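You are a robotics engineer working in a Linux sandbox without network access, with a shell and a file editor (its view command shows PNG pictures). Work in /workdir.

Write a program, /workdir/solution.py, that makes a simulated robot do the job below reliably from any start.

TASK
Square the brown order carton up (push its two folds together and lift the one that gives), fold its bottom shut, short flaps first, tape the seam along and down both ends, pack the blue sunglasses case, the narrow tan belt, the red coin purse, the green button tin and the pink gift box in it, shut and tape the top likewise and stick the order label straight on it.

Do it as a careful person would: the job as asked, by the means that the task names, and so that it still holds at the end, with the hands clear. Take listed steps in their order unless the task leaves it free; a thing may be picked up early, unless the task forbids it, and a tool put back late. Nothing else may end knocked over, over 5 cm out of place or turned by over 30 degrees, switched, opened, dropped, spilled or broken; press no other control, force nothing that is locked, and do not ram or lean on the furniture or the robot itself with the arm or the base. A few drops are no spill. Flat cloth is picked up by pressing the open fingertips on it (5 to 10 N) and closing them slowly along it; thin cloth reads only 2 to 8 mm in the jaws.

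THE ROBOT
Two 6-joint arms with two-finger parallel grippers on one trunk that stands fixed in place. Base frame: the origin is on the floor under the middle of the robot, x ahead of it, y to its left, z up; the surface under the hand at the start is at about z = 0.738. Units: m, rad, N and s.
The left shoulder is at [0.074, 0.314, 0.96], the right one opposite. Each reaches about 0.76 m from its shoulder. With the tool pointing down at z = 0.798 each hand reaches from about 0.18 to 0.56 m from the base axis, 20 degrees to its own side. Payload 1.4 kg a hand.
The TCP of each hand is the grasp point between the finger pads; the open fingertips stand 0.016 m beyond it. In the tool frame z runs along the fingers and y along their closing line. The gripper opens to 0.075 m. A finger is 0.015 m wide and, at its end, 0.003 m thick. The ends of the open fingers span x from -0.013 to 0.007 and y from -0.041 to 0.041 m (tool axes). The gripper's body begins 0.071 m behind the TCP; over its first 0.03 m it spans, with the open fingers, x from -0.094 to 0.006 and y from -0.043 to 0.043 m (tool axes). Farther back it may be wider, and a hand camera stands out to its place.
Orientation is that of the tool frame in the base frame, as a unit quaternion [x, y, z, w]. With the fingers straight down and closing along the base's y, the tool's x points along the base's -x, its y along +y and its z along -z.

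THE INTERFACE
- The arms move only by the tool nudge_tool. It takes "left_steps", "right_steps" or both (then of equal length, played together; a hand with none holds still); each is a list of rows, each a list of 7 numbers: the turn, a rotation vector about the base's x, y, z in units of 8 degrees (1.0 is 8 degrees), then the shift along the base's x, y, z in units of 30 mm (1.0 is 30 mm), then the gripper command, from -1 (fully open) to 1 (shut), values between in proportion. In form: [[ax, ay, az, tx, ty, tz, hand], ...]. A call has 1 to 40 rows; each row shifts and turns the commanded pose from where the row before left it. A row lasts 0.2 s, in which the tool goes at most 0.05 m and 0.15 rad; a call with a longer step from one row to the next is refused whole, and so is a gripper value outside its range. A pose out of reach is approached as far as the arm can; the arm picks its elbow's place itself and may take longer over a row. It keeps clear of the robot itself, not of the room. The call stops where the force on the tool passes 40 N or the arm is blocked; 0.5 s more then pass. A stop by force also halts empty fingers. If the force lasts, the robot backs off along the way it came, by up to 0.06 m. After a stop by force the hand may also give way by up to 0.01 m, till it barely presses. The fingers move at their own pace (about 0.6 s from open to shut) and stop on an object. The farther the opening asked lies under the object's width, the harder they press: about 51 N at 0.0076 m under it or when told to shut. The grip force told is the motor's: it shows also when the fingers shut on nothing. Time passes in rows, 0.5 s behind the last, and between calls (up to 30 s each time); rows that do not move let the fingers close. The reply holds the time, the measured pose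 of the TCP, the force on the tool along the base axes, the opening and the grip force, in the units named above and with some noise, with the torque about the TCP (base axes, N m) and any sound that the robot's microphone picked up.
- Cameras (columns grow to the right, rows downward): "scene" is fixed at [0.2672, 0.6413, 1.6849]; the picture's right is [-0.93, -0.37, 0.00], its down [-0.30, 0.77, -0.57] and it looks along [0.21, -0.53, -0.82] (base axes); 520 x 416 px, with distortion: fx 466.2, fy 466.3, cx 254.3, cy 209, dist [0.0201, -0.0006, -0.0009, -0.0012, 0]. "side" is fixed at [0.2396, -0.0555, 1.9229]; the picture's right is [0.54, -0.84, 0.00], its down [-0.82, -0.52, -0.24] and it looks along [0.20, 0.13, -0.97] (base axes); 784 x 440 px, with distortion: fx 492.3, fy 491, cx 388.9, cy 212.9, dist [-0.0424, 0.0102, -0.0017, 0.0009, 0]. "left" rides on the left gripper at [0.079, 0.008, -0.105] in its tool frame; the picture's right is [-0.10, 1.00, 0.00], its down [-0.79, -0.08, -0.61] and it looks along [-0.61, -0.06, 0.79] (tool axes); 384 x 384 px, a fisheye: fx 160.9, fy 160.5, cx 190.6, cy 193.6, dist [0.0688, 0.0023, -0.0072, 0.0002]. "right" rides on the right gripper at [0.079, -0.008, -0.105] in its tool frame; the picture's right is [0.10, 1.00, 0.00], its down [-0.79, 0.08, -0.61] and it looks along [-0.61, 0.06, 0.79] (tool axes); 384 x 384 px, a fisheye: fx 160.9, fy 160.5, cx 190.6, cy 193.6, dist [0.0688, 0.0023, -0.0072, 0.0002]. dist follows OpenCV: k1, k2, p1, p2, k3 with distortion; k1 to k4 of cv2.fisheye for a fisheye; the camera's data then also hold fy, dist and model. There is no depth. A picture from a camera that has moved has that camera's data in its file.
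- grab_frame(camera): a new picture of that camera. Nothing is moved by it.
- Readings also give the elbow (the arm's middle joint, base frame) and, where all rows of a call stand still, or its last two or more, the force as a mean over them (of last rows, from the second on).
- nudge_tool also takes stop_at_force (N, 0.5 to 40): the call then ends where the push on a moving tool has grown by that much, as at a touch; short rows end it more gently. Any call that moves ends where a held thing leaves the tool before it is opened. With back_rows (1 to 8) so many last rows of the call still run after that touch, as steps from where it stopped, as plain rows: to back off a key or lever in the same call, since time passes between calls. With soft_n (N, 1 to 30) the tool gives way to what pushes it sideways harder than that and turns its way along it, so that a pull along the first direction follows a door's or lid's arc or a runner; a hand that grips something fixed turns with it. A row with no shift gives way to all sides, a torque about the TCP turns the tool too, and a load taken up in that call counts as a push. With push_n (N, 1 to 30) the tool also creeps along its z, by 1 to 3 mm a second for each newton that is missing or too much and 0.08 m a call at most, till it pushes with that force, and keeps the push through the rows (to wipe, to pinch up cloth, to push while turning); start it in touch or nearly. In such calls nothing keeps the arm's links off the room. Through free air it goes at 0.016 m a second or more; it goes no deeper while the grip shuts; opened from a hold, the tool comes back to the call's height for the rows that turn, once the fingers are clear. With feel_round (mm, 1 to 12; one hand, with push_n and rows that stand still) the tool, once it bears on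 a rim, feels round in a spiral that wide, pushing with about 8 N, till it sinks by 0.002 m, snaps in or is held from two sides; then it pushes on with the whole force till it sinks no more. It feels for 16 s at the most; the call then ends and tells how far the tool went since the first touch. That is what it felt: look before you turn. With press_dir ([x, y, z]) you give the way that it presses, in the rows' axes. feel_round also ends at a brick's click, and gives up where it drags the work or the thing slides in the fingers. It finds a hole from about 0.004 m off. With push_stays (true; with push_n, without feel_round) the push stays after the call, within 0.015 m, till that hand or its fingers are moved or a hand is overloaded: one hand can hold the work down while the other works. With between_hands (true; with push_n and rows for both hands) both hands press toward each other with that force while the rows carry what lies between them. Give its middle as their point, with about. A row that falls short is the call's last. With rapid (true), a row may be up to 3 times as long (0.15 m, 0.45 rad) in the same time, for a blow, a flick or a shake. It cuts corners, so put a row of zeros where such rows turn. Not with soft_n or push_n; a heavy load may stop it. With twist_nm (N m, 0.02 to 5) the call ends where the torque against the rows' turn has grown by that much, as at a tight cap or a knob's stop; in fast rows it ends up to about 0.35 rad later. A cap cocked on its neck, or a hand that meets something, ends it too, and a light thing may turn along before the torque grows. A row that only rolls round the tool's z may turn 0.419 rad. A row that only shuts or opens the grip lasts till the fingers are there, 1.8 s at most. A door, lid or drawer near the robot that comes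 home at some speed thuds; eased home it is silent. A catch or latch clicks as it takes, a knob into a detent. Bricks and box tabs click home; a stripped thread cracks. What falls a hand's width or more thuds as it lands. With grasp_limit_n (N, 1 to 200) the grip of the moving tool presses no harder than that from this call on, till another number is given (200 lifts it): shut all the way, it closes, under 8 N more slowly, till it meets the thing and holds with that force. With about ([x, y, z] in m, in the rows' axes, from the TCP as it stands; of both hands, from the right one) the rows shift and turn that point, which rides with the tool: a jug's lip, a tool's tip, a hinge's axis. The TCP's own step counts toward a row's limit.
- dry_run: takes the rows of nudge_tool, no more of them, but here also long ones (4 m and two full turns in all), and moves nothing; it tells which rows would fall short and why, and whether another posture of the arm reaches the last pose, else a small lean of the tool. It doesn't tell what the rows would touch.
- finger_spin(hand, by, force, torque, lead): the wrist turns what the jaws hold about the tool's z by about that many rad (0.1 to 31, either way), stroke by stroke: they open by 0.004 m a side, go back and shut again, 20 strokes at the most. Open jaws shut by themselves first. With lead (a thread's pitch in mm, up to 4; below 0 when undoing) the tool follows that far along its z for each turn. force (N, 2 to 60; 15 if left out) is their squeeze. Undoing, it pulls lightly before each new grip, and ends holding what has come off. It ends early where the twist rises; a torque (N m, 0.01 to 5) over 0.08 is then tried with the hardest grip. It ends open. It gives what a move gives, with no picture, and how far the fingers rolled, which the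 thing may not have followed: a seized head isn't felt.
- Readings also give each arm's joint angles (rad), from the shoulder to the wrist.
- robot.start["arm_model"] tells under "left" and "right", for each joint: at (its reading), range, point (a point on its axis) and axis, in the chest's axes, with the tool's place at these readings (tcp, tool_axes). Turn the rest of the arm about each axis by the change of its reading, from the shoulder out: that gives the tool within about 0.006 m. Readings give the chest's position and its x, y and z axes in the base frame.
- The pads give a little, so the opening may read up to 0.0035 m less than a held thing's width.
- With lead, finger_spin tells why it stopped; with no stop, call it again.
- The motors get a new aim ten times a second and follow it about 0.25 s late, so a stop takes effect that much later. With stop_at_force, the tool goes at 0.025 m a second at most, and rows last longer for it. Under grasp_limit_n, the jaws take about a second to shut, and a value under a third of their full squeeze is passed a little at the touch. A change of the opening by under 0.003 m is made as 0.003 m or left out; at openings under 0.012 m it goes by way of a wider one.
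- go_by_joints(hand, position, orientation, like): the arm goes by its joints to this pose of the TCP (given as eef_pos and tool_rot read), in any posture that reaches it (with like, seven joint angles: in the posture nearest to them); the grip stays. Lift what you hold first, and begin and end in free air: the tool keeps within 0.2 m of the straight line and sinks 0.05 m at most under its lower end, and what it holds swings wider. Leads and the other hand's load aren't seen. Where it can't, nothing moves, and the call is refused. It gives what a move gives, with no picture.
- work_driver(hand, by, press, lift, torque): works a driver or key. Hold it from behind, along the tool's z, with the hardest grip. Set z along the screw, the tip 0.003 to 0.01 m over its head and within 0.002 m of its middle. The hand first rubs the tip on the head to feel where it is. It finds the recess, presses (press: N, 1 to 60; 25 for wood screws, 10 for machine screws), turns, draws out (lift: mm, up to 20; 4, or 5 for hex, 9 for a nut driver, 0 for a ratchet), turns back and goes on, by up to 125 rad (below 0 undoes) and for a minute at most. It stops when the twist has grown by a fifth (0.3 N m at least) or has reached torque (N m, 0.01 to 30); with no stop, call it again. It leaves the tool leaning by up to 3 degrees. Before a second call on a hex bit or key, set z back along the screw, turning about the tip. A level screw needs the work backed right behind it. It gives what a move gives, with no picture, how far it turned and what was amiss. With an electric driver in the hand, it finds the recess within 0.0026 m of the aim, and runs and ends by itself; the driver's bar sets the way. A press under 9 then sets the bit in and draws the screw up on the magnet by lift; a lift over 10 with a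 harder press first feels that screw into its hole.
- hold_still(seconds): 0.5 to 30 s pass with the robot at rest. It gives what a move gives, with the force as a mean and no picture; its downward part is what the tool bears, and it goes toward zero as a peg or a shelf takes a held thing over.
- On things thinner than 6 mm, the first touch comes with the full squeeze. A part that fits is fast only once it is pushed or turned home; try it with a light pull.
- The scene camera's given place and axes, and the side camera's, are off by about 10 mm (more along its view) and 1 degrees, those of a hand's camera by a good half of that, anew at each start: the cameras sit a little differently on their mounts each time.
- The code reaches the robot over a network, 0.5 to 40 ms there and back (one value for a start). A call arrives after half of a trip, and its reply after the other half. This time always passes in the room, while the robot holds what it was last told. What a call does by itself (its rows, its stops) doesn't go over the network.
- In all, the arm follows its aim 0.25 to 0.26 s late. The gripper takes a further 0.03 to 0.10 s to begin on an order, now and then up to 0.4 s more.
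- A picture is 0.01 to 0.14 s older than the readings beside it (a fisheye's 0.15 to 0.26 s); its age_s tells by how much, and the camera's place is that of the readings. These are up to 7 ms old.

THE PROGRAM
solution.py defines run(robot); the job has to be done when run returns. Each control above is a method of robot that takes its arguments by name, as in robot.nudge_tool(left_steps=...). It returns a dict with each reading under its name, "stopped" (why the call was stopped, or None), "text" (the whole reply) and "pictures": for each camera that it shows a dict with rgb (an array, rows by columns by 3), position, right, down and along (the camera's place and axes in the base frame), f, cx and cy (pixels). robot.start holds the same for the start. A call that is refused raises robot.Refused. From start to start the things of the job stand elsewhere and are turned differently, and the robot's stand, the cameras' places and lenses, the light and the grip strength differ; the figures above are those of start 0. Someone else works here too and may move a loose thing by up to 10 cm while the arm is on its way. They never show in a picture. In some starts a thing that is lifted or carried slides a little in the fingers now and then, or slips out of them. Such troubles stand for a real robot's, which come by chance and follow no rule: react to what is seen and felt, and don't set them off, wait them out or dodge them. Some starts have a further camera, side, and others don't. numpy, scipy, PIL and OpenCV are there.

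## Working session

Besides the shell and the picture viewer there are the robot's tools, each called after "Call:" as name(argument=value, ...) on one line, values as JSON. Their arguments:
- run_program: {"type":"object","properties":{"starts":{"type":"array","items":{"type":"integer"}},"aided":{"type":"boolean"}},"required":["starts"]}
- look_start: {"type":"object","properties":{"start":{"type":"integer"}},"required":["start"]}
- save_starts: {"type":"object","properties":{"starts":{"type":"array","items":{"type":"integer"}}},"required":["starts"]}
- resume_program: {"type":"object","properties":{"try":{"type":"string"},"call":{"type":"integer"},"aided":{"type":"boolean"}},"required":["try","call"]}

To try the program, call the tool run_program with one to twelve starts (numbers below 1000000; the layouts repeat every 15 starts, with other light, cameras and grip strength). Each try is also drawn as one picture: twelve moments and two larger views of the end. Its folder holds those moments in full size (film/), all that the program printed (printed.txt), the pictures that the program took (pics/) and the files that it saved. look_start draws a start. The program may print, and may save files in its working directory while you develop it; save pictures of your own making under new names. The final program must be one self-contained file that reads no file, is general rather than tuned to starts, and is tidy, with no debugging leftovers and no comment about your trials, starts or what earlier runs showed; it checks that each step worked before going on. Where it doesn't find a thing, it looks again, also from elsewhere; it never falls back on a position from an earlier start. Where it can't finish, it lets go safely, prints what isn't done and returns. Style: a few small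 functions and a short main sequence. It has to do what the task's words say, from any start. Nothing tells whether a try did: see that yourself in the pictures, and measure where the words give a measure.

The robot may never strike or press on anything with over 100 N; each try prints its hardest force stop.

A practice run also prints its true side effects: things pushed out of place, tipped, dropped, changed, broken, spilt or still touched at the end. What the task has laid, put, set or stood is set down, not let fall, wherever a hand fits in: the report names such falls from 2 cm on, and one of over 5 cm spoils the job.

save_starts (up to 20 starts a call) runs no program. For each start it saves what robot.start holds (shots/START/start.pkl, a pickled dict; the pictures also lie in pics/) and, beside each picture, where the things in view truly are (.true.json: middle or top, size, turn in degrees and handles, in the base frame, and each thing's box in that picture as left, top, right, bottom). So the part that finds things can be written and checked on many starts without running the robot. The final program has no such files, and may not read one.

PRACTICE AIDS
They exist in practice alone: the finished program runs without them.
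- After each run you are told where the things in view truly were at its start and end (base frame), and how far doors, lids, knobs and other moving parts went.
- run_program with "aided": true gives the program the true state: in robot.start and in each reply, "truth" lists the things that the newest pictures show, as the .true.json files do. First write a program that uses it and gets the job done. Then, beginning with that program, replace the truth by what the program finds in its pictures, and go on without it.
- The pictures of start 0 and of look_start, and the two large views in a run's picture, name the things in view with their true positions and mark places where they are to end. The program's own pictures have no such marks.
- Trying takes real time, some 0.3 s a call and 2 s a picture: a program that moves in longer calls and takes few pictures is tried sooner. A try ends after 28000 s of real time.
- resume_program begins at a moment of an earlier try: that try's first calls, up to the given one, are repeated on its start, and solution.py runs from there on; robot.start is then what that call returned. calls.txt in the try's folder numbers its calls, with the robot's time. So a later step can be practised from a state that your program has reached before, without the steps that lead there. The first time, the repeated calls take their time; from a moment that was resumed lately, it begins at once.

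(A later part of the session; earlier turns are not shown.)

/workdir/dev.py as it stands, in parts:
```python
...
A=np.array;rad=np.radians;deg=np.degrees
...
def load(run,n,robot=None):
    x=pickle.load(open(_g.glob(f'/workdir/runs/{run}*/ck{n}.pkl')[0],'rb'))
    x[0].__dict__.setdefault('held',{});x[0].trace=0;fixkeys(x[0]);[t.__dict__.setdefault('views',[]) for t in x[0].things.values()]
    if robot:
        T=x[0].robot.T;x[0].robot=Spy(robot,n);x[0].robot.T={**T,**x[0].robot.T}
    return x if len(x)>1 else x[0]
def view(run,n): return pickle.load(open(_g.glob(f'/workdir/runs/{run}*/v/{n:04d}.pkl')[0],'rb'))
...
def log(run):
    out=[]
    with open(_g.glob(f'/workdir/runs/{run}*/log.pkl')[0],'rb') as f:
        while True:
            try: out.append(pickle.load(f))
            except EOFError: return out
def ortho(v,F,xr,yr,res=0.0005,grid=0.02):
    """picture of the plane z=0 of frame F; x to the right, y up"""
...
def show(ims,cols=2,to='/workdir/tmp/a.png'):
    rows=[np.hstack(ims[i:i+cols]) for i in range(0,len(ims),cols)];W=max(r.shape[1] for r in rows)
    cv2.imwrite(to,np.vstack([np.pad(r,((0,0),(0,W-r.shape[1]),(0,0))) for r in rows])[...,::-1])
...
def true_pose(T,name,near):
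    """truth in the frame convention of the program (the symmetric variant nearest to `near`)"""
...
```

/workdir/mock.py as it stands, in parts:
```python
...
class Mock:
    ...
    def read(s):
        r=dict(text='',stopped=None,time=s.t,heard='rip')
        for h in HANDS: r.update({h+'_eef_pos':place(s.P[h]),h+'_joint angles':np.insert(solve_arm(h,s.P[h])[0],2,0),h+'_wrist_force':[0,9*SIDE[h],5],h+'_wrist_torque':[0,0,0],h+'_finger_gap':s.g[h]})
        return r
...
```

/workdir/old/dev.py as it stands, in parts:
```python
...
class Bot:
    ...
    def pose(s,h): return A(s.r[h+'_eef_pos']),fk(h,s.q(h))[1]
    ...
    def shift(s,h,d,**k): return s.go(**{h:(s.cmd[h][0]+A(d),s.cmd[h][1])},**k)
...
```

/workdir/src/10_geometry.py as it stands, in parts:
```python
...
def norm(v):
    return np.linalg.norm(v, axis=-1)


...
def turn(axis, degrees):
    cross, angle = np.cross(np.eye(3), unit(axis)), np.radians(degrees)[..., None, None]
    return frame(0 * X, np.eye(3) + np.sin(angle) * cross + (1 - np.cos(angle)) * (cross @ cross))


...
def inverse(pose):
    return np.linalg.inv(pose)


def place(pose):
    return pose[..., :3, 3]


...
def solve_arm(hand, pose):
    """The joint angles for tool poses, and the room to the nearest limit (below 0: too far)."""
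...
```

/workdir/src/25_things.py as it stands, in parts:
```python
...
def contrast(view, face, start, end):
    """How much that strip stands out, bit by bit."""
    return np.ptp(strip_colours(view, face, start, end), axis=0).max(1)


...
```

```bash
cd /workdir; cat > tmp/tp2.py <<'E'
"""tp2.py RUN n...: tape check views (left view n-3, right view n)"""
from dev import *
run=sys.argv[1];ims=[]
for n in map(int,sys.argv[2:]):
    seam=0;tails=[]
    for h,k in((LEFT,n-3),(RIGHT,n)):
        v=view(run,k);top=v.things['carton'].pose@TOP;edge=top@turn(Z,90-90*SIDE[h])@shift(END)
        seam=np.maximum(seam,contrast(v,top,.008-END,END-.008));tails.append(contrast(v,edge@turn(Y,90),.008,.056))
        ims+=[ortho(v,top,(-.14,.14),(-.06,.06),.0006,0),ortho(v,edge@turn(Y,90),(-.02,.11),(-.06,.06),.0006,0)]
    print(n,(seam*100).astype(int),*[(t*100).astype(int) for t in tails],sep='\n')
show(ims,4)
E
./py tmp/tp2.py 100_start96 795 950 1094; ./py tmp/l.py 100_start96 710 746 g | cut -c1-140
```

```text
795
[39 34  9  7 12 17 22 24 25 27 28 29 30 31 32 33 35 36 37 39 40 41 43 44 45 46 47 48 49 51 53 54 55 56 58 60 61 63 62 64 67 67 68 69 71 72 73 73 73 74 74 76 76 76 78 77 79 78]
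[86 89 84 84 83 80 79 78 77 75 72 70]
[45 46 50 48 46 45 49 50 58 69 74 78]
950
[54 32 29 22 17 13 10  9  9 11 14 17 19 22 24 26 28 31 32 34 35 37 38 39 40 40 41 43 45 47 49 50 53 56 58 59 61 63 65 65 68 69 71 72 73 74 76 77 76 78 79 79 79 80 81 82 82 85]
[64 88 79 79 77 75 75 73 72 70 70 70]
[57 62 61 61 63 64 66 66 71 79 87 91]
1094
[28 29 12 13 21 27 30 32 32 33 34 35 35 38 38 40 41 42 43 44 45 46 47 48 50 51 52 53 55 56 56 58 60 61 62 64 64 66 67 68 69 71 71 72 73 73 73 74 75 76 77 78 78 79 80 80 82 76]
[99 97 92 92 90 89 89 87 86 85 79 75]
[65 65 66 67 66 69 71 73 77 89 95 97]
710 L[159 -158 143] F[0 2 0] R[-166 112 -76] F[0 1 0] btf=53 ftf=49 ltf=93 lw=87 | C [-5 -1 0] [0 0 0]
711 L[159 -158 143] F[1 1 0] R[-168 112 -77] F[1 0 0] btf=53 ftf=49 ltf=93 lw=87 | C [-5 -1 0] [0 0 0]
712 L[159 -158 143] F[-1 1 0] R[-169 112 -64] F[-3 -1 -5] btf=53 ftf=49 ltf=93 lw=87 | C [-5 -1 0] [0 0 0]
713 L[159 -158 143] F[1 2 0] R[-168 112 -16] F[0 0 -6] btf=53 ftf=49 ltf=93 lw=87 rtf=88 | C [-5 -1 0] [0 0 0]
714 L[159 -158 143] F[0 2 0] R[-162 1 53] F[-1 0 -2] btf=53 ftf=49 ltf=93 lw=87 rtf=88 | C [-5 -1 0] [0 0 0]
715 L[133 -53 140] F[-1 0 0] R[-161 1 53] F[0 -1 -3] btf=53 ftf=49 ltf=93 lw=87 rtf=88 | C [-5 -1 0] [0 0 0]
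718 L[60 0 81] F[3 -2 -2] R[-160 -2 53] F[1 0 -3] btf=53 ftf=49 ltf=93 lw=87 rtf=88 | C [-4 -2 0] [0 0 1]
719 L[60 0 81] F[1 -1 0] R[-163 -1 -18] F[3 3 -5] btf=53 ftf=49 ltf=93 lw=87 rtf=88 | C [-4 -2 0] [0 0 1]
720 L[68 -2 -3] F[2 -1 18] R[-164 0 -19] F[2 3 -5] ltf=93 lw=87 | C [-4 -2 0] [0 0 1]
721 L[68 -3 -3] F[0 -2 18] R[-153 -7 -71] F[0 1 -3] ltf=93 lw=87 | C [-4 -2 0] [0 0 1]
722 L[68 -1 -3] F[1 -2 19] R[-140 -11 -72] F[-5 -1 -5] ltf=93 lw=87 | C [-4 -2 0] [0 0 1]
723 L[66 -2 -1] F[3 -1 17] R[-128 -11 -72] F[-9 3 -3] ltf=93 lw=87 | C [-4 -2 0] [0 0 1]
724 L[66 -2 -1] F[3 -1 18] R[-128 -10 -15] F[-10 0 -6] ltf=93 lw=87 | C [-4 -2 0] [0 0 1]
725 L[68 -1 -2] F[1 -2 15] R[-136 -8 -5] F[-2 -1 -4] ltf=93 lw=87 | C [-4 -2 0] [0 0 1]
726 L[69 -2 -3] F[0 0 18] R[-132 -9 25] F[-1 0 -5] ltf=93 lw=87 | C [-4 -2 0] [0 0 1]
727 L[69 -2 -3] F[-1 -2 17] R[-129 -7 28] F[0 0 -5] ltf=93 lw=87 | C [-4 -2 0] [0 0 1]
728 L[69 -2 -3] F[-1 -1 18] R[-105 -14 29] F[-2 -2 0] ltf=93 lw=87 | C [-4 -2 0] [0 0 1]
729 L[68 -1 -3] F[2 -2 19] R[-103 -14 24] F[-1 1 10] ltf=93 lw=87 | C [-4 -2 0] [0 0 1]
730 L[68 -1 -3] F[1 -3 19] R[-60 -12 24] F[-2 -2 7] ltf=93 lw=87 | C [-4 -2 0] [0 0 1]
731 L[98 0 52] F[-2 0 0] R[-60 -12 24] F[-3 -1 7] ltf=93 lw=87 | C [-4 -2 0] [0 0 1]
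732 L[273 -323 221] F[0 1 -1] R[-60 -12 24] F[-2 -1 7] ltf=93 lw=87 | C [-4 -2 0] [0 0 1]
733 L[273 -323 221] F[0 1 0] R[9 -5 24] F[-1 -2 7] ltf=93 lw=87 | C [-4 -2 0] [0 0 1]
734 L[273 -323 221] F[1 0 0] R[68 5 23] F[-1 1 3] ltf=93 lw=87 | C [-4 -2 0] [0 0 1]
735 L[23 -74 67] F[-1 -1 0] R[68 5 23] F[0 2 5] ltf=93 lw=87 | C [-4 -2 0] [0 0 1]
736 L[26 -77 -4] F[0 -1 18] R[68 4 23] F[-1 2 5] ltf=93 lw=87 | C [-4 -2 0] [0 0 1]
737 L[26 -77 -4] F[0 0 18] R[101 1 24] F[-1 2 4] ltf=93 lw=87 | C [-4 -2 0] [0 0 1]
738 L[26 -77 -4] F[1 0 18] R[125 -10 26] F[-1 2 -3] ltf=93 lw=87 | C [-4 -2 0] [0 0 1]
739 L[26 -77 -4] F[1 0 18] R[143 -11 19] F[-1 3 -5] ltf=93 lw=87 | C [-4 -2 0] [0 0 1]
740 L[26 -77 -4] F[1 0 18] R[140 -10 -5] F[1 0 -3] ltf=93 lw=87 | C [-4 -2 0] [0 0 1]
741 L[29 -76 -5] F[-3 0 19] R[129 -10 -4] F[10 0 -3] ltf=93 lw=87 | C [-4 -2 0] [0 0 1]
742 L[29 -76 -5] F[-3 0 18] R[132 -12 -65] F[10 0 -1] ltf=93 lw=87 | C [-4 -2 0] [0 0 1]
743 L[27 -77 -4] F[0 -1 18] R[140 -11 -69] F[1 0 -3] ltf=93 lw=87 | C [-4 -2 0] [0 0 1]
744 L[26 -77 -4] F[0 -1 17] R[195 -5 53] F[0 -1 -5] ltf=93 lw=87 | C [-4 -2 0] [0 0 1]
745 L[22 -74 65] F[-1 0 -3] R[195 -5 54] F[0 1 -6] ltf=93 lw=87 | C [-4 -2 0] [0 0 1]
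746 L[22 -74 65] F[0 0 -1] R[-169 108 -15] F[0 0 -2] ltf=93 lw=87 | C [-4 -2 0] [0 0 1]
```

View /workdir/tmp/a.png

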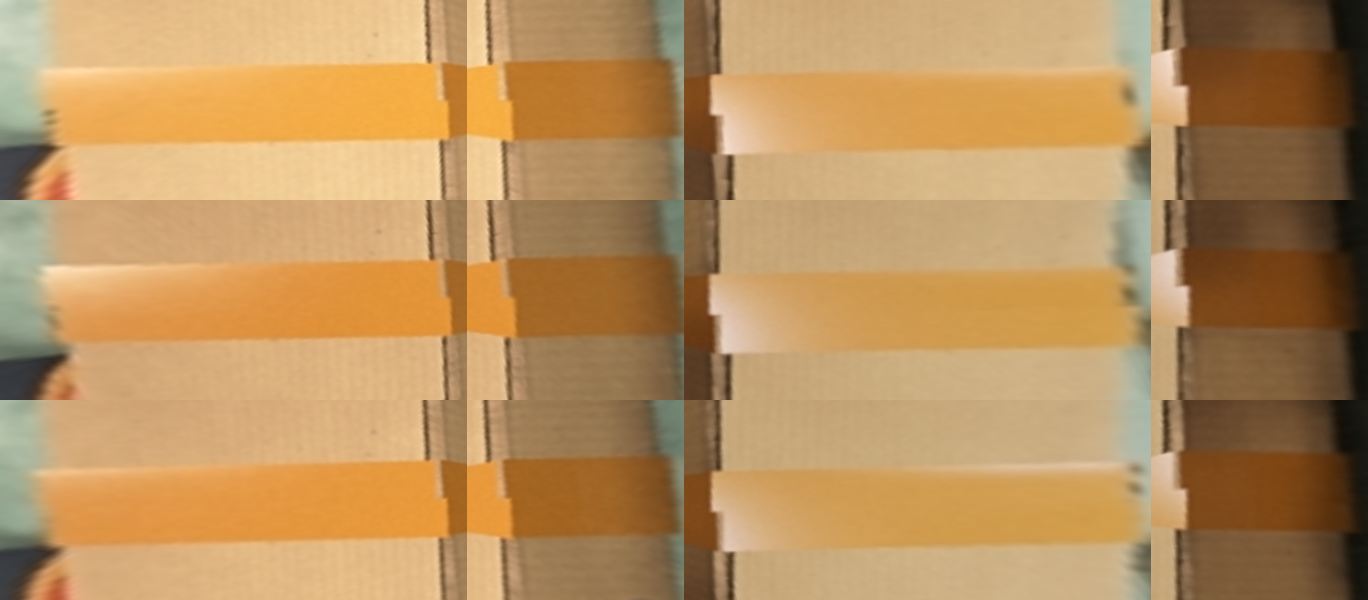

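```bash
cd /workdir; cat tmp/w.py; ./py tmp/w.py 100_start96 524 566 | cut -c1-200; grep -n "tray" runs/100_start96/out.txt | head -12; grep -E "^ *(527|528|529|544|545|546|561|562)\b" runs/100_start96/calls.txt | cut -c1-200
```

```text
from dev import *
mm=lambda v:(A(v)*1000).round().astype(int)
for e in log(sys.argv[1]):
    if int(sys.argv[2])<=e['n']<=int(sys.argv[3]): print(e['n'],*['%s cmd%s F%s'%(mm(place(e['felt'][h]@FINGERTIP)),mm(place(e['pose'][h]@FINGERTIP)),np.round(e['r'][h+'_wrist_force'])) for h in HANDS],e['truth'].get('left wall',{}).get('now'),e['truth'].get('brown order carton',{}).get('centre'))
524 [412 394 825] cmd[415 392 823] F[-2.  0. -0.] [ 370 -166 1022] cmd[ 372 -166 1021] F[-1. -0.  0.] 87.7 [0.502, 0.028, 0.787]
527 [416 392 745] cmd[418 391 743] F[-1.  0.  1.] [ 370 -166 1022] cmd[ 372 -166 1021] F[-0.  0.  1.] 87.7 [0.502, 0.028, 0.787]
528 [416 392 746] cmd[418 391 743] F[-0.  0.  1.] [ 370 -166 1022] cmd[ 372 -166 1021] F[0. 0. 1.] 87.7 [0.502, 0.028, 0.787]
529 [416 392 746] cmd[418 391 743] F[-0. -1.  1.] [ 370 -166 1022] cmd[ 372 -166 1021] F[-0. -0. -0.] 87.7 [0.502, 0.028, 0.787]
531 [390 365 776] cmd[391 364 776] F[ 2.  2. -1.] [ 370 -166 1022] cmd[ 372 -166 1021] F[-0. -1. -1.] 87.7 [0.502, 0.028, 0.787]
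532 [272 626 866] cmd[274 625 864] F[ 1. -3.  1.] [ 370 -166 1022] cmd[ 372 -166 1021] F[-2. -0. -1.] None [0.502, 0.028, 0.787]
535 [407 456 912] cmd[410 457 912] F[-2. -0. -0.] [ 370 -166 1022] cmd[ 372 -166 1021] F[0. 0. 0.] 87.7 [0.502, 0.028, 0.787]
538 [347 575 907] cmd[349 572 907] F[-0. -1.  1.] [ 370 -166 1022] cmd[ 372 -166 1021] F[ 0. -1.  0.] None [0.502, 0.028, 0.787]
541 [413 397 826] cmd[414 397 823] F[-0.  0.  0.] [ 370 -166 1022] cmd[ 372 -166 1021] F[-0.  0. -1.] 87.7 [0.502, 0.028, 0.787]
544 [414 394 746] cmd[416 395 743] F[-1.  0.  1.] [ 370 -166 1022] cmd[ 372 -166 1021] F[-1. -0. -0.] 87.7 [0.502, 0.028, 0.787]
545 [414 395 745] cmd[416 395 743] F[-0. -0.  1.] [ 370 -166 1022] cmd[ 372 -166 1021] F[-0. -0. -1.] 87.7 [0.502, 0.028, 0.787]
546 [449 423 746] cmd[449 423 746] F[-1. -2.  1.] [ 370 -166 1022] cmd[ 372 -166 1021] F[-0. -0.  0.] 87.7 [0.502, 0.028, 0.787]
548 [466 401 773] cmd[467 401 775] F[-0.  0. -1.] [ 370 -166 1022] cmd[ 372 -166 1021] F[-1. -1.  0.] 87.7 [0.502, 0.028, 0.787]
549 [341 615 934] cmd[342 615 937] F[ 1.  1. -0.] [ 370 -166 1022] cmd[ 372 -166 1021] F[-1. -0. -0.] None [0.502, 0.028, 0.787]
552 [447 389 860] cmd[447 390 861] F[-3.  1.  1.] [ 370 -166 1022] cmd[ 372 -166 1021] F[1. 0. 1.] 87.7 [0.502, 0.028, 0.787]
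555 [429 523 916] cmd[429 523 917] F[ 1. -1. -0.] [ 370 -166 1022] cmd[ 372 -166 1021] F[1. 1. 0.] None [0.502, 0.028, 0.787]
558 [419 406 823] cmd[420 405 823] F[-1. -1. -0.] [ 370 -166 1022] cmd[ 372 -166 1021] F[0. 0. 1.] 87.7 [0.502, 0.028, 0.787]
561 [418 405 744] cmd[419 404 743] F[-2. -0.  1.] [ 370 -166 1022] cmd[ 372 -166 1021] F[-0. -1.  0.] 87.7 [0.502, 0.028, 0.787]
562 [419 404 743] cmd[419 404 743] F[ 1. -0. -0.] [ 370 -166 1022] cmd[ 372 -166 1021] F[0. 1. 0.] 87.7 [0.502, 0.028, 0.787]
563 [481 452 743] cmd[481 453 743] F[-4. -1.  1.] [ 370 -166 1022] cmd[ 372 -166 1021] F[-1. -1. -0.] 87.7 [0.502, 0.028, 0.787]
564 [481 452 743] cmd[481 453 743] F[-0. -0. -1.] [ 370 -166 1022] cmd[ 372 -166 1021] F[-0.  0. -0.] 87.7 [0.502, 0.028, 0.787]
565 [481 453 820] cmd[481 453 823] F[-1. -1. -1.] [ 370 -166 1022] cmd[ 372 -166 1021] F[-1. -0.  0.] 87.7 [0.502, 0.028, 0.787]
566 [325 680 860] cmd[325 680 861] F[-1. -3.  0.] [ 370 -166 1022] cmd[ 372 -166 1021] F[ 0.  0. -0.] None [0.502, 0.028, 0.787]
85:STEP 7 fetching the tray
86:  see 392 tray 0.74  [0.486 0.605] 24  moved 5 err [-6  5  0] [0.  0.  0.6]
92:  [0.76]  [0.76]  see 395 tray 0.73  [0.485 0.604] 23  moved 1 err [-6  4  0] [0.  0.  0.2]
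93:  see 409 tray 0.76  [0.419 0.55 ] 24  moved 8 err [-6  6  0] [ 0.  0. -0.]
99:409 DONE fetch_tray L[ 0 -1  0] R[ 1  1 -1] | lw=87 [0.518, 0.033, 0.787] -88.0 90 
136:STEP 13 putting the tray back
137:  see 523 tray 0.83  [0.42  0.545] 23  moved 5 err [-4  2  0] [ 0.   0.  -0.7]
138:  [0.66]  [0.65]  see 526 tray 0.75  [0.421 0.543] 24  moved 2 err [-4  0  0] [0.  0.  0.3]
139:TROUBLE 529 the tray is not in the fingers ['return_tray', 'drag_tray', 'take']
141:Trying again: the tray is not in the fingers.
142:  see 540 tray 0.77  [0.419 0.55 ] 24  moved 7 err [-5  7  0] [ 0.   0.  -0.5]
143:  [0.69]  [0.69]  see 543 tray 0.71  [0.419 0.548] 24  moved 2 err [-5  4  0] [ 0.   0.  -0.1]
527 957.7 s nudge_tool
528 959.6 s nudge_tool
529 960.7 s nudge_tool
544 984.4 s nudge_tool
545 986.6 s nudge_tool
546 988.4 s nudge_tool
561 1007.4 s nudge_tool
562 1009.8 s nudge_tool
```

```bash
cd /workdir; cat > tmp/tray.py <<'E'
from dev import *
import glob,re
for d in sorted(sum([glob.glob(f'runs/{r}_start*') for r in sys.argv[1:]],[])):
    run=d[5:]
    try: L=log(run);R=load(run,32)
    except Exception: continue
    txt=open(d+'/out.txt').read();T={};ns=[int(n)+2 for n in re.findall(r'\]  see (\d+) tray',txt)]
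    for e in L:
        T.update(e['truth'])
        if e['n'] in ns:
            v=view(run,e['n']-2);P=R.gauge@true_pose({**T,**v.truth},'tray',v.things['tray'].pose);G=inverse(P)@e['felt'][LEFT]
            print(run,e['n'],'gap %.1f'%(1000*e['r']['left_finger_gap']),'tip',(1000*place(G@FINGERTIP)).round(),'z',G[:3,2].round(2),'cmd z %.0f'%(1000*place(inverse(P)@e['pose'][LEFT]@FINGERTIP)[2]),'F',A(e['r']['left_wrist_force']).round(),'q',solve_arm(LEFT,e['felt'][LEFT])[0].round(1))
E
./py tmp/tray.py 100 093 091
```

```text
091_start58 376 gap 2.6 tip [103.  44.   6.] z [ 0.   -0.21 -0.98] cmd z 4 F [1. 1. 6.] q [-0.4  1.2  0.7  1.   1.5 -0.3]
091_start58 482 gap 2.6 tip [ 66. 145.   3.] z [-0. -0. -1.] cmd z 3 F [ 1.  1. -0.] q [-0.4  0.5  2.2  0.5  1.6  1.3]
091_start60 378 gap 2.6 tip [-104.  -40.    6.] z [-0.    0.21 -0.98] cmd z 4 F [-1.  0. -0.] q [-0.1  0.9  1.4  0.9  1.8  1.6]
091_start60 484 gap 2.3 tip [-106.   94.    7.] z [-0. -0. -1.] cmd z 3 F [-1.  1.  4.] q [-0.6  0.7  1.9  0.6  1.6  1.1]
091_start61 384 gap 2.2 tip [  7. 137.   6.] z [ 0.43 -0.   -0.9 ] cmd z 6 F [0. 0. 0.] q [-0.2  0.7  1.8  0.3  1.9  0.7]
091_start61 510 gap 2.6 tip [ 34. 139.   4.] z [ 0.01 -0.01 -1.  ] cmd z 3 F [ 1. -0.  1.] q [-0.4  0.8  1.7  0.7  1.6  0.5]
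091_start64 368 gap 2.6 tip [114.  46.   4.] z [ 0.  0. -1.] cmd z 3 F [-1.  0.  3.] q [-0.6  1.1  1.   1.   1.6 -0.1]
091_start64 474 gap 2.6 tip [ 81. 143.   4.] z [-0.01 -0.01 -1.  ] cmd z 3 F [1. 2. 4.] q [-0.7  0.5  2.3  0.4  1.6  1.4]
093_start67 388 gap 2.3 tip [-99. -38.   7.] z [-0.01  0.21 -0.98] cmd z 4 F [2. 1. 4.] q [-0.2  0.9  1.4  0.8  1.8  1.4]
093_start67 519 gap 2.6 tip [-102.   48.    5.] z [-0.01  0.   -1.  ] cmd z 3 F [-2. -1.  0.] q [-0.6  0.7  1.8  0.6  1.6  1.1]
093_start68 387 gap 2.7 tip [-105.   -8.    3.] z [ 0.  0. -1.] cmd z 3 F [-2. -0. -0.] q [-0.3  0.9  1.5  0.8  1.6 -1.9]
093_start68 518 gap 2.7 tip [ -67. -141.    3.] z [-0. -0. -1.] cmd z 3 F [ 0. -0. -0.] q [ 0.   0.7  1.8  0.6  1.6 -0. ]
093_start71 387 gap 2.5 tip [-71. 134.   3.] z [ 0. -0. -1.] cmd z 3 F [-0.  1.  2.] q [-0.   0.8  1.5  0.8  1.6 -1.3]
093_start71 518 gap 2.5 tip [ 66. 136.   4.] z [-0.  0. -1.] cmd z 3 F [-0.  1.  0.] q [-0.6  0.5  2.1  0.5  1.6  1.2]
093_start73 379 gap 2.6 tip [104.  46.   7.] z [ 0.   -0.2  -0.98] cmd z 4 F [-4. -1.  7.] q [-0.4  1.3  0.7  1.   1.5 -0.3]
093_start76 388 gap 2.3 tip [ 17. 138.   5.] z [ 0.43 -0.01 -0.91] cmd z 6 F [-1. -0.  2.] q [-0.2  0.7  1.8  0.3  1.8  0.6]
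093_start76 519 gap 2.7 tip [ 36. 138.   3.] z [-0.  0. -1.] cmd z 3 F [-2. -1. -0.] q [-0.5  0.8  1.6  0.8  1.6  0.4]
093_start78 369 gap 2.7 tip [-106.    1.    3.] z [-0.  0. -1.] cmd z 3 F [2. 1. 4.] q [-0.2  1.1  1.   1.   1.6  0.4]
093_start78 500 gap 2.7 tip [ -69. -139.    2.] z [ 0.  0. -1.] cmd z 3 F [ 0. -1.  4.] q [ 0.2  0.6  2.1  0.4  1.6 -0.7]
093_start79 375 gap 2.7 tip [-111.  -45.    4.] z [-0.  0. -1.] cmd z 3 F [3. 2. 2.] q [-0.6  1.1  1.   1.   1.6 -0.1]
093_start79 506 gap 2.6 tip [ -73. -141.    4.] z [ 0.  0. -1.] cmd z 3 F [-1. -0.  2.] q [-0.4  0.4  2.2  0.5  1.6 -1.4]
093_start81 551 gap 2.5 tip [-106.  -35.    3.] z [ 0. -0. -1.] cmd z 3 F [0. 1. 3.] q [-0.7  0.8  1.6  0.8  1.6  1.3]
093_start81 682 gap 2.5 tip [ -71. -132.    1.] z [-0.  0. -1.] cmd z 3 F [ 0. -0.  0.] q [-0.3  0.7  1.7  0.7  1.6  0.1]
100_start103 383 gap 2.6 tip [107.  41.   7.] z [ 0.   -0.21 -0.98] cmd z 4 F [-4. -2.  6.] q [-0.4  1.3  0.7  1.   1.5 -0.3]
100_start103 514 gap 2.7 tip [ 73. 144.   3.] z [ 0. -0. -1.] cmd z 3 F [ 0.  0. -0.] q [-0.3  0.5  2.2  0.4  1.6  1.4]
100_start90 374 gap 2.6 tip [-103.  -39.    6.] z [ 0.    0.2  -0.98] cmd z 4 F [ 2. -0.  2.] q [-0.1  0.9  1.4  0.8  1.8  1.6]
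100_start90 505 gap 2.6 tip [-105.   91.    5.] z [ 0. -0. -1.] cmd z 3 F [1. 2. 2.] q [-0.6  0.6  1.9  0.6  1.6  1.1]
100_start91 363 gap 2.3 tip [-103.   40.    2.] z [ 0.   -0.21 -0.98] cmd z 4 F [ 0. -0.  0.] q [ 0.1  0.8  1.6  0.6  1.5 -0.5]
100_start91 494 gap 2.7 tip [ 41. 138.   1.] z [-0.  0. -1.] cmd z 3 F [-0. -0.  0.] q [-0.4  0.8  1.6  0.7  1.6  0.4]
100_start94 383 gap 2.6 tip [ -78. -140.    3.] z [-0. -0. -1.] cmd z 3 F [-0. -0.  2.] q [-0.7  0.6  1.9  0.6  1.6  1.4]
100_start94 514 gap 2.6 tip [ -72. -142.    2.] z [ 0. -0. -1.] cmd z 3 F [-1. -0.  0.] q [-0.5  0.5  2.2  0.5  1.6 -1.4]
100_start96 397 gap 2.4 tip [-107.  -36.    4.] z [ 0.  0. -1.] cmd z 3 F [3. 2. 4.] q [-0.7  0.8  1.6  0.7  1.6  1.3]
100_start96 528 gap 0.0 tip [ -69. -135.    6.] z [ 0. -0. -1.] cmd z 3 F [-0.  0.  1.] q [-0.3  0.8  1.7  0.7  1.6  0.2]
100_start96 545 gap 2.4 tip [ -70. -131.    5.] z [ 0. -0. -1.] cmd z 3 F [-0. -0.  1.] q [-0.3  0.8  1.7  0.7  1.6  0.1]
100_start96 562 gap 2.4 tip [ -69. -137.    4.] z [-0.  0. -1.] cmd z 3 F [ 1. -0. -0.] q [-0.3  0.8  1.6  0.7  1.6  0.1]
100_start97 361 gap 2.4 tip [-107.  -40.    6.] z [-0.01  0.21 -0.98] cmd z 4 F [-3. -0.  1.] q [-0.2  0.9  1.4  0.8  1.8  1.4]
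100_start97 492 gap 2.4 tip [-108.   52.    4.] z [ 0.  0. -1.] cmd z 3 F [0. 1. 4.] q [-0.6  0.6  1.9  0.6  1.6  1.1]
100_start98 362 gap 2.4 tip [-106.  -45.    4.] z [ 0. -0. -1.] cmd z 3 F [-2. -1.  1.] q [-0.3  0.9  1.4  0.8  1.6  1.2]
100_start98 493 gap 2.7 tip [ -70. -142.    4.] z [ 0. -0. -1.] cmd z 3 F [-0. -0.  1.] q [0.  0.7 1.8 0.7 1.6 0. ]
100_start99 394 gap 2.4 tip [-66. 134.   4.] z [-0.  0. -1.] cmd z 3 F [ 1. -0.  6.] q [-0.2  0.6  2.   0.6  1.6 -1.9]
100_start99 525 gap 2.4 tip [ 77. 133.   1.] z [-0. -0. -1.] cmd z 3 F [3. 1. 2.] q [-0.7  0.7  1.8  0.7  1.6  0.7]
```

```bash
cd /workdir; grep -v "heard: [rs]" runs/100_start104/out.txt | sed -n '/STEP 7/,/STEP 14/p' | cut -c1-330;  ./py tmp/w.py 100_start104 456 500 | cut -c1-200
```

```text
STEP 7 fetching the tray
  see 369 tray 0.73  [0.493 0.278] 262  moved 2 err [-2  0  0] [ 0.   0.  -0.4]
  see 369 sunglasses case 0.86  [0.491 0.279] 266  moved 2 err [-2  0  0] [ 0.   0.  -0.3]
  see 369 belt 0.91  [0.402 0.239] 229  moved 99 err [-2 -2  0] [ 0.   0.  -0.2]
  see 369 coin purse 0.94  [0.579 0.307] 266  moved 91 err [-4  0  0] [ 0.   0.  -1.6]
  see 369 button tin 0.75  [0.415 0.337] -42  moved 98 err [-3 -2  0] [0.  0.  0.4]
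  see 369 gift box 0.87  [0.565 0.213] 255  moved 97 err [-5  0  0] [ 0.   0.  -2.2]
369 DONE fetch_tray L[-1 -1  0] R[0 0 0] | lbf=90 lw=87 [0.527, -0.009, 0.795] -89.0 90 
CK 369 t=609
STEP 8 packing the sunglasses case
  see 375 sunglasses case 0.85  [0.491 0.278] 266  moved 1 err [-1 -1  0] [0.  0.  0.1]
  [0.89]  [0.89]  see 378 sunglasses case 0.85  [0.491 0.28 ] 266  moved 2 err [-1  0  0] [0. 0. 0.]
  see 387 carton 0.70  [ 0.431 -0.012] 91  moved 3 err [1 1 1] [ 0.  -0.  -0.8]
390 DONE pack L[ 3 -3  2] R[-1  0 -1] | fbf=90 lw=87 [0.527, -0.009, 0.795] -89.0 90 
    case[-29 -42  16] t0
CK 390 t=658
STEP 9 packing the belt
  see 396 belt 0.87  [0.395 0.244] 166  moved 9 err [-10   4   0] [0.  0.  0.1]
  [0.95]  [0.96]  see 399 belt 0.89  [0.398 0.244] 159  moved 4 err [-6  3  0] [0. 0. 0.]
  see 408 carton 0.69  [ 0.43  -0.012] 90  moved 1 err [0 1 1] [ 0.  -0.  -1.3]
411 DONE pack L[-1  0 -1] R[-2  0 -1] | bbf=90 rbf=90 [0.521, -0.012, 0.795] -90.0 90 
    case[-29 -45  16] t0 belt[-60  32  13] t0
CK 411 t=708
STEP 10 packing the gift box
  see 417 gift box 0.95  [0.569 0.213] 257  moved 4 err [-1  0  0] [0. 0. 0.]
  [0.97]  [0.97]  see 420 gift box 0.94  [0.571 0.212] 256  moved 2 err [ 1 -1  0] [ 0.   0.  -0.5]
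  see 429 carton 0.70  [ 0.425 -0.015] 89  moved 6 err [ 1 -1  1] [-0.  -0.  -1.7]
432 DONE pack L[ 0  0 -1] R[-2  1 -1] | bbf=90 lw=87 [0.52, -0.011, 0.795] -90.0 90 
    case[-28 -44  16] t0 belt[-60  32  13] t0  box[ 0 35 11] t0
CK 432 t=755
STEP 11 packing the button tin
  see 438 button tin 0.95  [0.414 0.339] -51  moved 2 err [-4  0  0] [ 0.   0.  -0.3]
  [0.96]  [0.97]  see 441 button tin 0.91  [0.413 0.34 ] -55  moved 1 err [-4  0  0] [0.  0.  0.4]
  see 450 carton 0.70  [ 0.423 -0.015] 90  moved 3 err [0 0 1] [ 0.  -0.  -1.6]
453 DONE pack L[ 1 -1 -1] R[ 0  0 -1] | bbf=90 rbf=90 [0.52, -0.012, 0.795] -90.0 90 
    case[-29 -44  16] t0 belt[-61  32  13] t0  box[ 0 35 11] t0  tin[-56  32  39] t0
CK 453 t=798
STEP 12 packing the coin purse
  see 459 coin purse 0.96  [0.581 0.308] 269  moved 3 err [-1  1  0] [0.  0.  0.8]
  [0.98]  [0.98]  see 462 coin purse 0.89  [0.583 0.308] -88  moved 2 err [1 1 0] [0.  0.  4.4]
!! reach 465 left 5 6 -0.02 [0.01  1.201 0.389 1.525 1.798 1.625]
!! reach 466 left 0 27 -0.01 [0.02  1.197 0.408 1.475 1.789 1.514]
  # 466 ['left hand out of reach, approached as far as the arm can: row 1 (row 1: joint 4 at its end (1 is at the shoulder); short by 0.009 m and 0.122 rad)']
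  see 471 carton 0.69  [ 0.421 -0.016] 90  moved 2 
  # 472 ["left hand out of reach, approached as far as the arm can: row 16 (row 16: the arm can't take that pose from this posture; short by 0.01 m and 0.017 rad)", 'stopped in row 17 (left hand): the force on the tool passed its limit at 44 N (the readings are from after the stop); the commanded pose is now the measured one']
TROUBLE 472 a move was stopped: stopped in row 17 (left hand): the force on the tool passed its limit at 44 N (the readings are from after the stop); the commanded pose is now the measured one ['pack', 'move', '_play2', '_play2', 'play']
472   state L[1 0 8] R[1 0 0] | lbf=90 lw=87 [0.52, -0.012, 0.795] -90.0 90 
Trying again: a move was stopped: stopped in row 17 (left hand): the force on the tool passed its limit at 44 N (the readings are from after the stop); the commanded pose is now the measured one.
  see 484 coin purse 0.97  [0.579 0.307] -89  moved 5 err [-1 -1  0] [0.  0.  0.4]
  [0.98]  [0.98]  see 487 coin purse 0.93  [0.579 0.308] -89  moved 1 err [ 0 -1  0] [0.  0.  0.1]
  see 496 carton 0.70  [ 0.423 -0.016] 91  moved 2 err [ 0 -1  1] [ 0.  -0.  -0.8]
499 DONE pack L[ 2 -2  1] R[1 1 0] | lw=87 rbf=89 [0.52, -0.012, 0.795] -90.0 90 
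    case[-29 -44  16] t0 belt[-61  32  13] t0  box[ 0 35 11] t0  tin[-56  32  39] t0 urse[-29 -36  46] t0
CK 499 t=883
STEP 13 putting the tray back
  see 508 tray 0.75  [0.493 0.279] 263  moved 1 err [-1  0  0] [ 0.   0.  -0.3]
508 DONE return_tray L[1 0 0] R[1 1 0] | lw=87 [0.52, -0.012, 0.795] -90.0 90 
CK 508 t=894
STEP 14 folding the short top flaps
457 [575 293 880] cmd[572 296 879] F[ 4. -1.  1.] [ 404 -205 1028] cmd[ 402 -206 1032] F[ 0.  0. -0.] 87.7 [0.52, -0.012, 0.795]
460 [582 297 837] cmd[579 297 835] F[-1.  0.  0.] [ 404 -205 1028] cmd[ 402 -206 1032] F[ 0. -0. -0.] 87.7 [0.52, -0.012, 0.795]
463 [586 313 761] cmd[584 314 758] F[ 4. -0.  0.] [ 404 -205 1028] cmd[ 402 -206 1032] F[ 0.  0. -0.] 87.7 [0.52, -0.012, 0.795]
464 [587 312 759] cmd[584 314 758] F[ 4.  0. -0.] [ 404 -205 1028] cmd[ 402 -206 1032] F[0. 0. 0.] 87.7 [0.52, -0.012, 0.795]
465 [601 292 853] cmd[581 296 850] F[-2. -1. -0.] [ 404 -205 1028] cmd[ 402 -206 1032] F[-0.  0. -1.] 87.7 [0.52, -0.012, 0.795]
466 [601 292 854] cmd[462 -47 988] F[-1.  1. -0.] [ 404 -205 1028] cmd[ 402 -206 1032] F[ 1. -1. -0.] 87.7 [0.52, -0.012, 0.795]
467 [602 292 854] cmd[462 -47 988] F[-0.  0. -1.] [ 388 -199 1023] cmd[ 388 -201 1026] F[ 2. -1.  2.] 87.7 [0.52, -0.012, 0.795]
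472 [579 295 748] cmd[579 295 748] F[ 1. -0.  8.] [ 388 -199 1023] cmd[ 388 -201 1026] F[1. 0. 0.] 87.7 [0.52, -0.012, 0.795]
474 [557 285 771] cmd[562 284 777] F[ 4. -0. -1.] [ 388 -199 1023] cmd[ 388 -201 1026] F[-0.  0.  0.] 87.7 [0.52, -0.012, 0.795]
475 [580 314 814] cmd[584 314 818] F[-4. -0. -0.] [ 388 -199 1023] cmd[ 388 -201 1026] F[1. 0. 0.] 87.7 [0.52, -0.012, 0.795]
476 [578 313 754] cmd[584 314 758] F[ 2. -1. -1.] [ 388 -199 1023] cmd[ 388 -201 1026] F[-0.  0. -0.] 87.7 [0.52, -0.012, 0.795]
477 [580 312 754] cmd[584 314 758] F[-4. -1. -0.] [ 388 -199 1023] cmd[ 388 -201 1026] F[ 0. -0. -0.] 87.7 [0.52, -0.012, 0.795]
478 [577 294 829] cmd[581 296 835] F[4. 1. 0.] [ 388 -199 1023] cmd[ 388 -201 1026] F[ 1. -1.  0.] 87.7 [0.52, -0.012, 0.795]
479 [534 398 825] cmd[540 400 831] F[ 2.  2. -2.] [ 388 -199 1023] cmd[ 388 -201 1026] F[ 0. -0. -1.] 87.7 [0.52, -0.012, 0.795]
482 [574 279 872] cmd[578 279 876] F[-5.  0. -1.] [ 388 -199 1023] cmd[ 388 -201 1026] F[ 1. -0.  1.] 87.7 [0.52, -0.012, 0.795]
485 [572 317 830] cmd[576 317 836] F[ 2. -0. -1.] [ 388 -199 1023] cmd[ 388 -201 1026] F[1. 0. 1.] 87.7 [0.52, -0.012, 0.795]
488 [577 301 754] cmd[580 301 757] F[1. 0. 1.] [ 388 -199 1023] cmd[ 388 -201 1026] F[ 1. -1.  0.] 87.7 [0.52, -0.012, 0.795]
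489 [578 300 754] cmd[580 301 757] F[4. 0. 3.] [ 388 -199 1023] cmd[ 388 -201 1026] F[ 1. -0. -0.] 87.7 [0.52, -0.012, 0.795]
490 [573 316 844] cmd[577 318 851] F[-3. -0. -1.] [ 388 -199 1023] cmd[ 388 -201 1026] F[ 0.  1. -1.] 87.7 [0.52, -0.012, 0.795]
491 [453 -47 979] cmd[457 -48 988] F[ 2. -3.  0.] [ 388 -199 1023] cmd[ 388 -201 1026] F[ 0. -0.  1.] 87.7 [0.52, -0.012, 0.795]
492 [452 -48 978] cmd[457 -48 988] F[0. 0. 0.] [ 387 -201 1028] cmd[ 387 -203 1031] F[2. 0. 1.] 87.7 [0.52, -0.012, 0.795]
497 [462 -50 798] cmd[467 -50 801] F[-0. -1.  1.] [ 387 -201 1028] cmd[ 387 -203 1031] F[1. 0. 1.] None [0.52, -0.012, 0.795]
498 [462 -50 797] cmd[467 -50 801] F[-2.  2.  0.] [ 387 -201 1028] cmd[ 387 -203 1031] F[ 1.  1. -0.] None [0.52, -0.012, 0.795]
499 [454 -53 981] cmd[457 -52 988] F[ 2. -2.  1.] [ 387 -201 1028] cmd[ 387 -203 1031] F[ 1.  1. -0.] 87.7 [0.52, -0.012, 0.795]
500 [403 317 921] cmd[406 315 925] F[3. 1. 0.] [ 387 -201 1028] cmd[ 387 -203 1031] F[1. 0. 1.] 87.7 [0.52, -0.012, 0.795]
```

```bash
cd /workdir; cat > tmp/oor.py <<'E'
from dev import *
import glob,re
seen=0
for d in sorted(glob.glob('runs/*/log.pkl')):
    run=d.split('/')[1]
    if int(run[:3])<60: continue
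    try: L=log(run)
    except Exception: continue
    for i,e in enumerate(L):
        t=e['r']['text']
        if 'out of reach' in t or 'short by' in t:
            x=[l for l in t.split('\n') if not l.startswith(('time','left_','right_','chest','stops so','taken'))]
            print(run,e['n'],'stopped' if e['r']['stopped'] else '',[int(1000*norm(place(e['sent'][h])-e['r'][h+'_eef_pos'])) for h in HANDS],'dt %.1f'%(e['r']['time']-L[i-1]['r']['time']),str(x)[:330])
E
./py tmp/oor.py | tail -40; grep -h "out of reach" runs/0[0-5]*/printed.txt runs/0[0-5]*/out.txt 2>/dev/null | cut -c1-300 | shuf -n 12 --random-source=src/10_geometry.py
```

```text
082_start26 544  [49, 57] dt 3.8 ['right hand out of reach, approached as far as the arm can: row 16 (row 16: the arm would meet the other arm; short by 0.006 m and 0.017 rad)', "right joints allow a turn about the tool's z of: [2.618, -1.571]"]
100_start104 466  [384, 3] dt 3.2 ['left hand out of reach, approached as far as the arm can: row 1 (row 1: joint 4 at its end (1 is at the shoulder); short by 0.009 m and 0.122 rad)', "left joints allow a turn about the tool's z of: [0.0, -0.349]"]
100_start104 472 stopped [0, 3] dt 9.7 ["left hand out of reach, approached as far as the arm can: row 16 (row 16: the arm can't take that pose from this posture; short by 0.01 m and 0.017 rad)", "left joints allow a turn about the tool's z of: [0.0, -0.349]", 'stopped in row 17 (left hand): the force on the tool passed its limit at 44 N (the readings are from after 
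  # 193 ['right hand out of reach, approached as far as the arm can: row 12 (row 12: the arm would meet the other arm; short by 0.009 m and 0.035 rad)']
  # 194 ['right hand out of reach, approached as far as the arm can: row 1 (row 1: the arm would meet the other arm; short by 0.012 m and 0.0 rad)']
  # 105 ['right hand out of reach, approached as far as the arm can: row 6 (row 6: joint 4 at its end (1 is at the shoulder); short by 0.009 m and 0.017 rad)']
```

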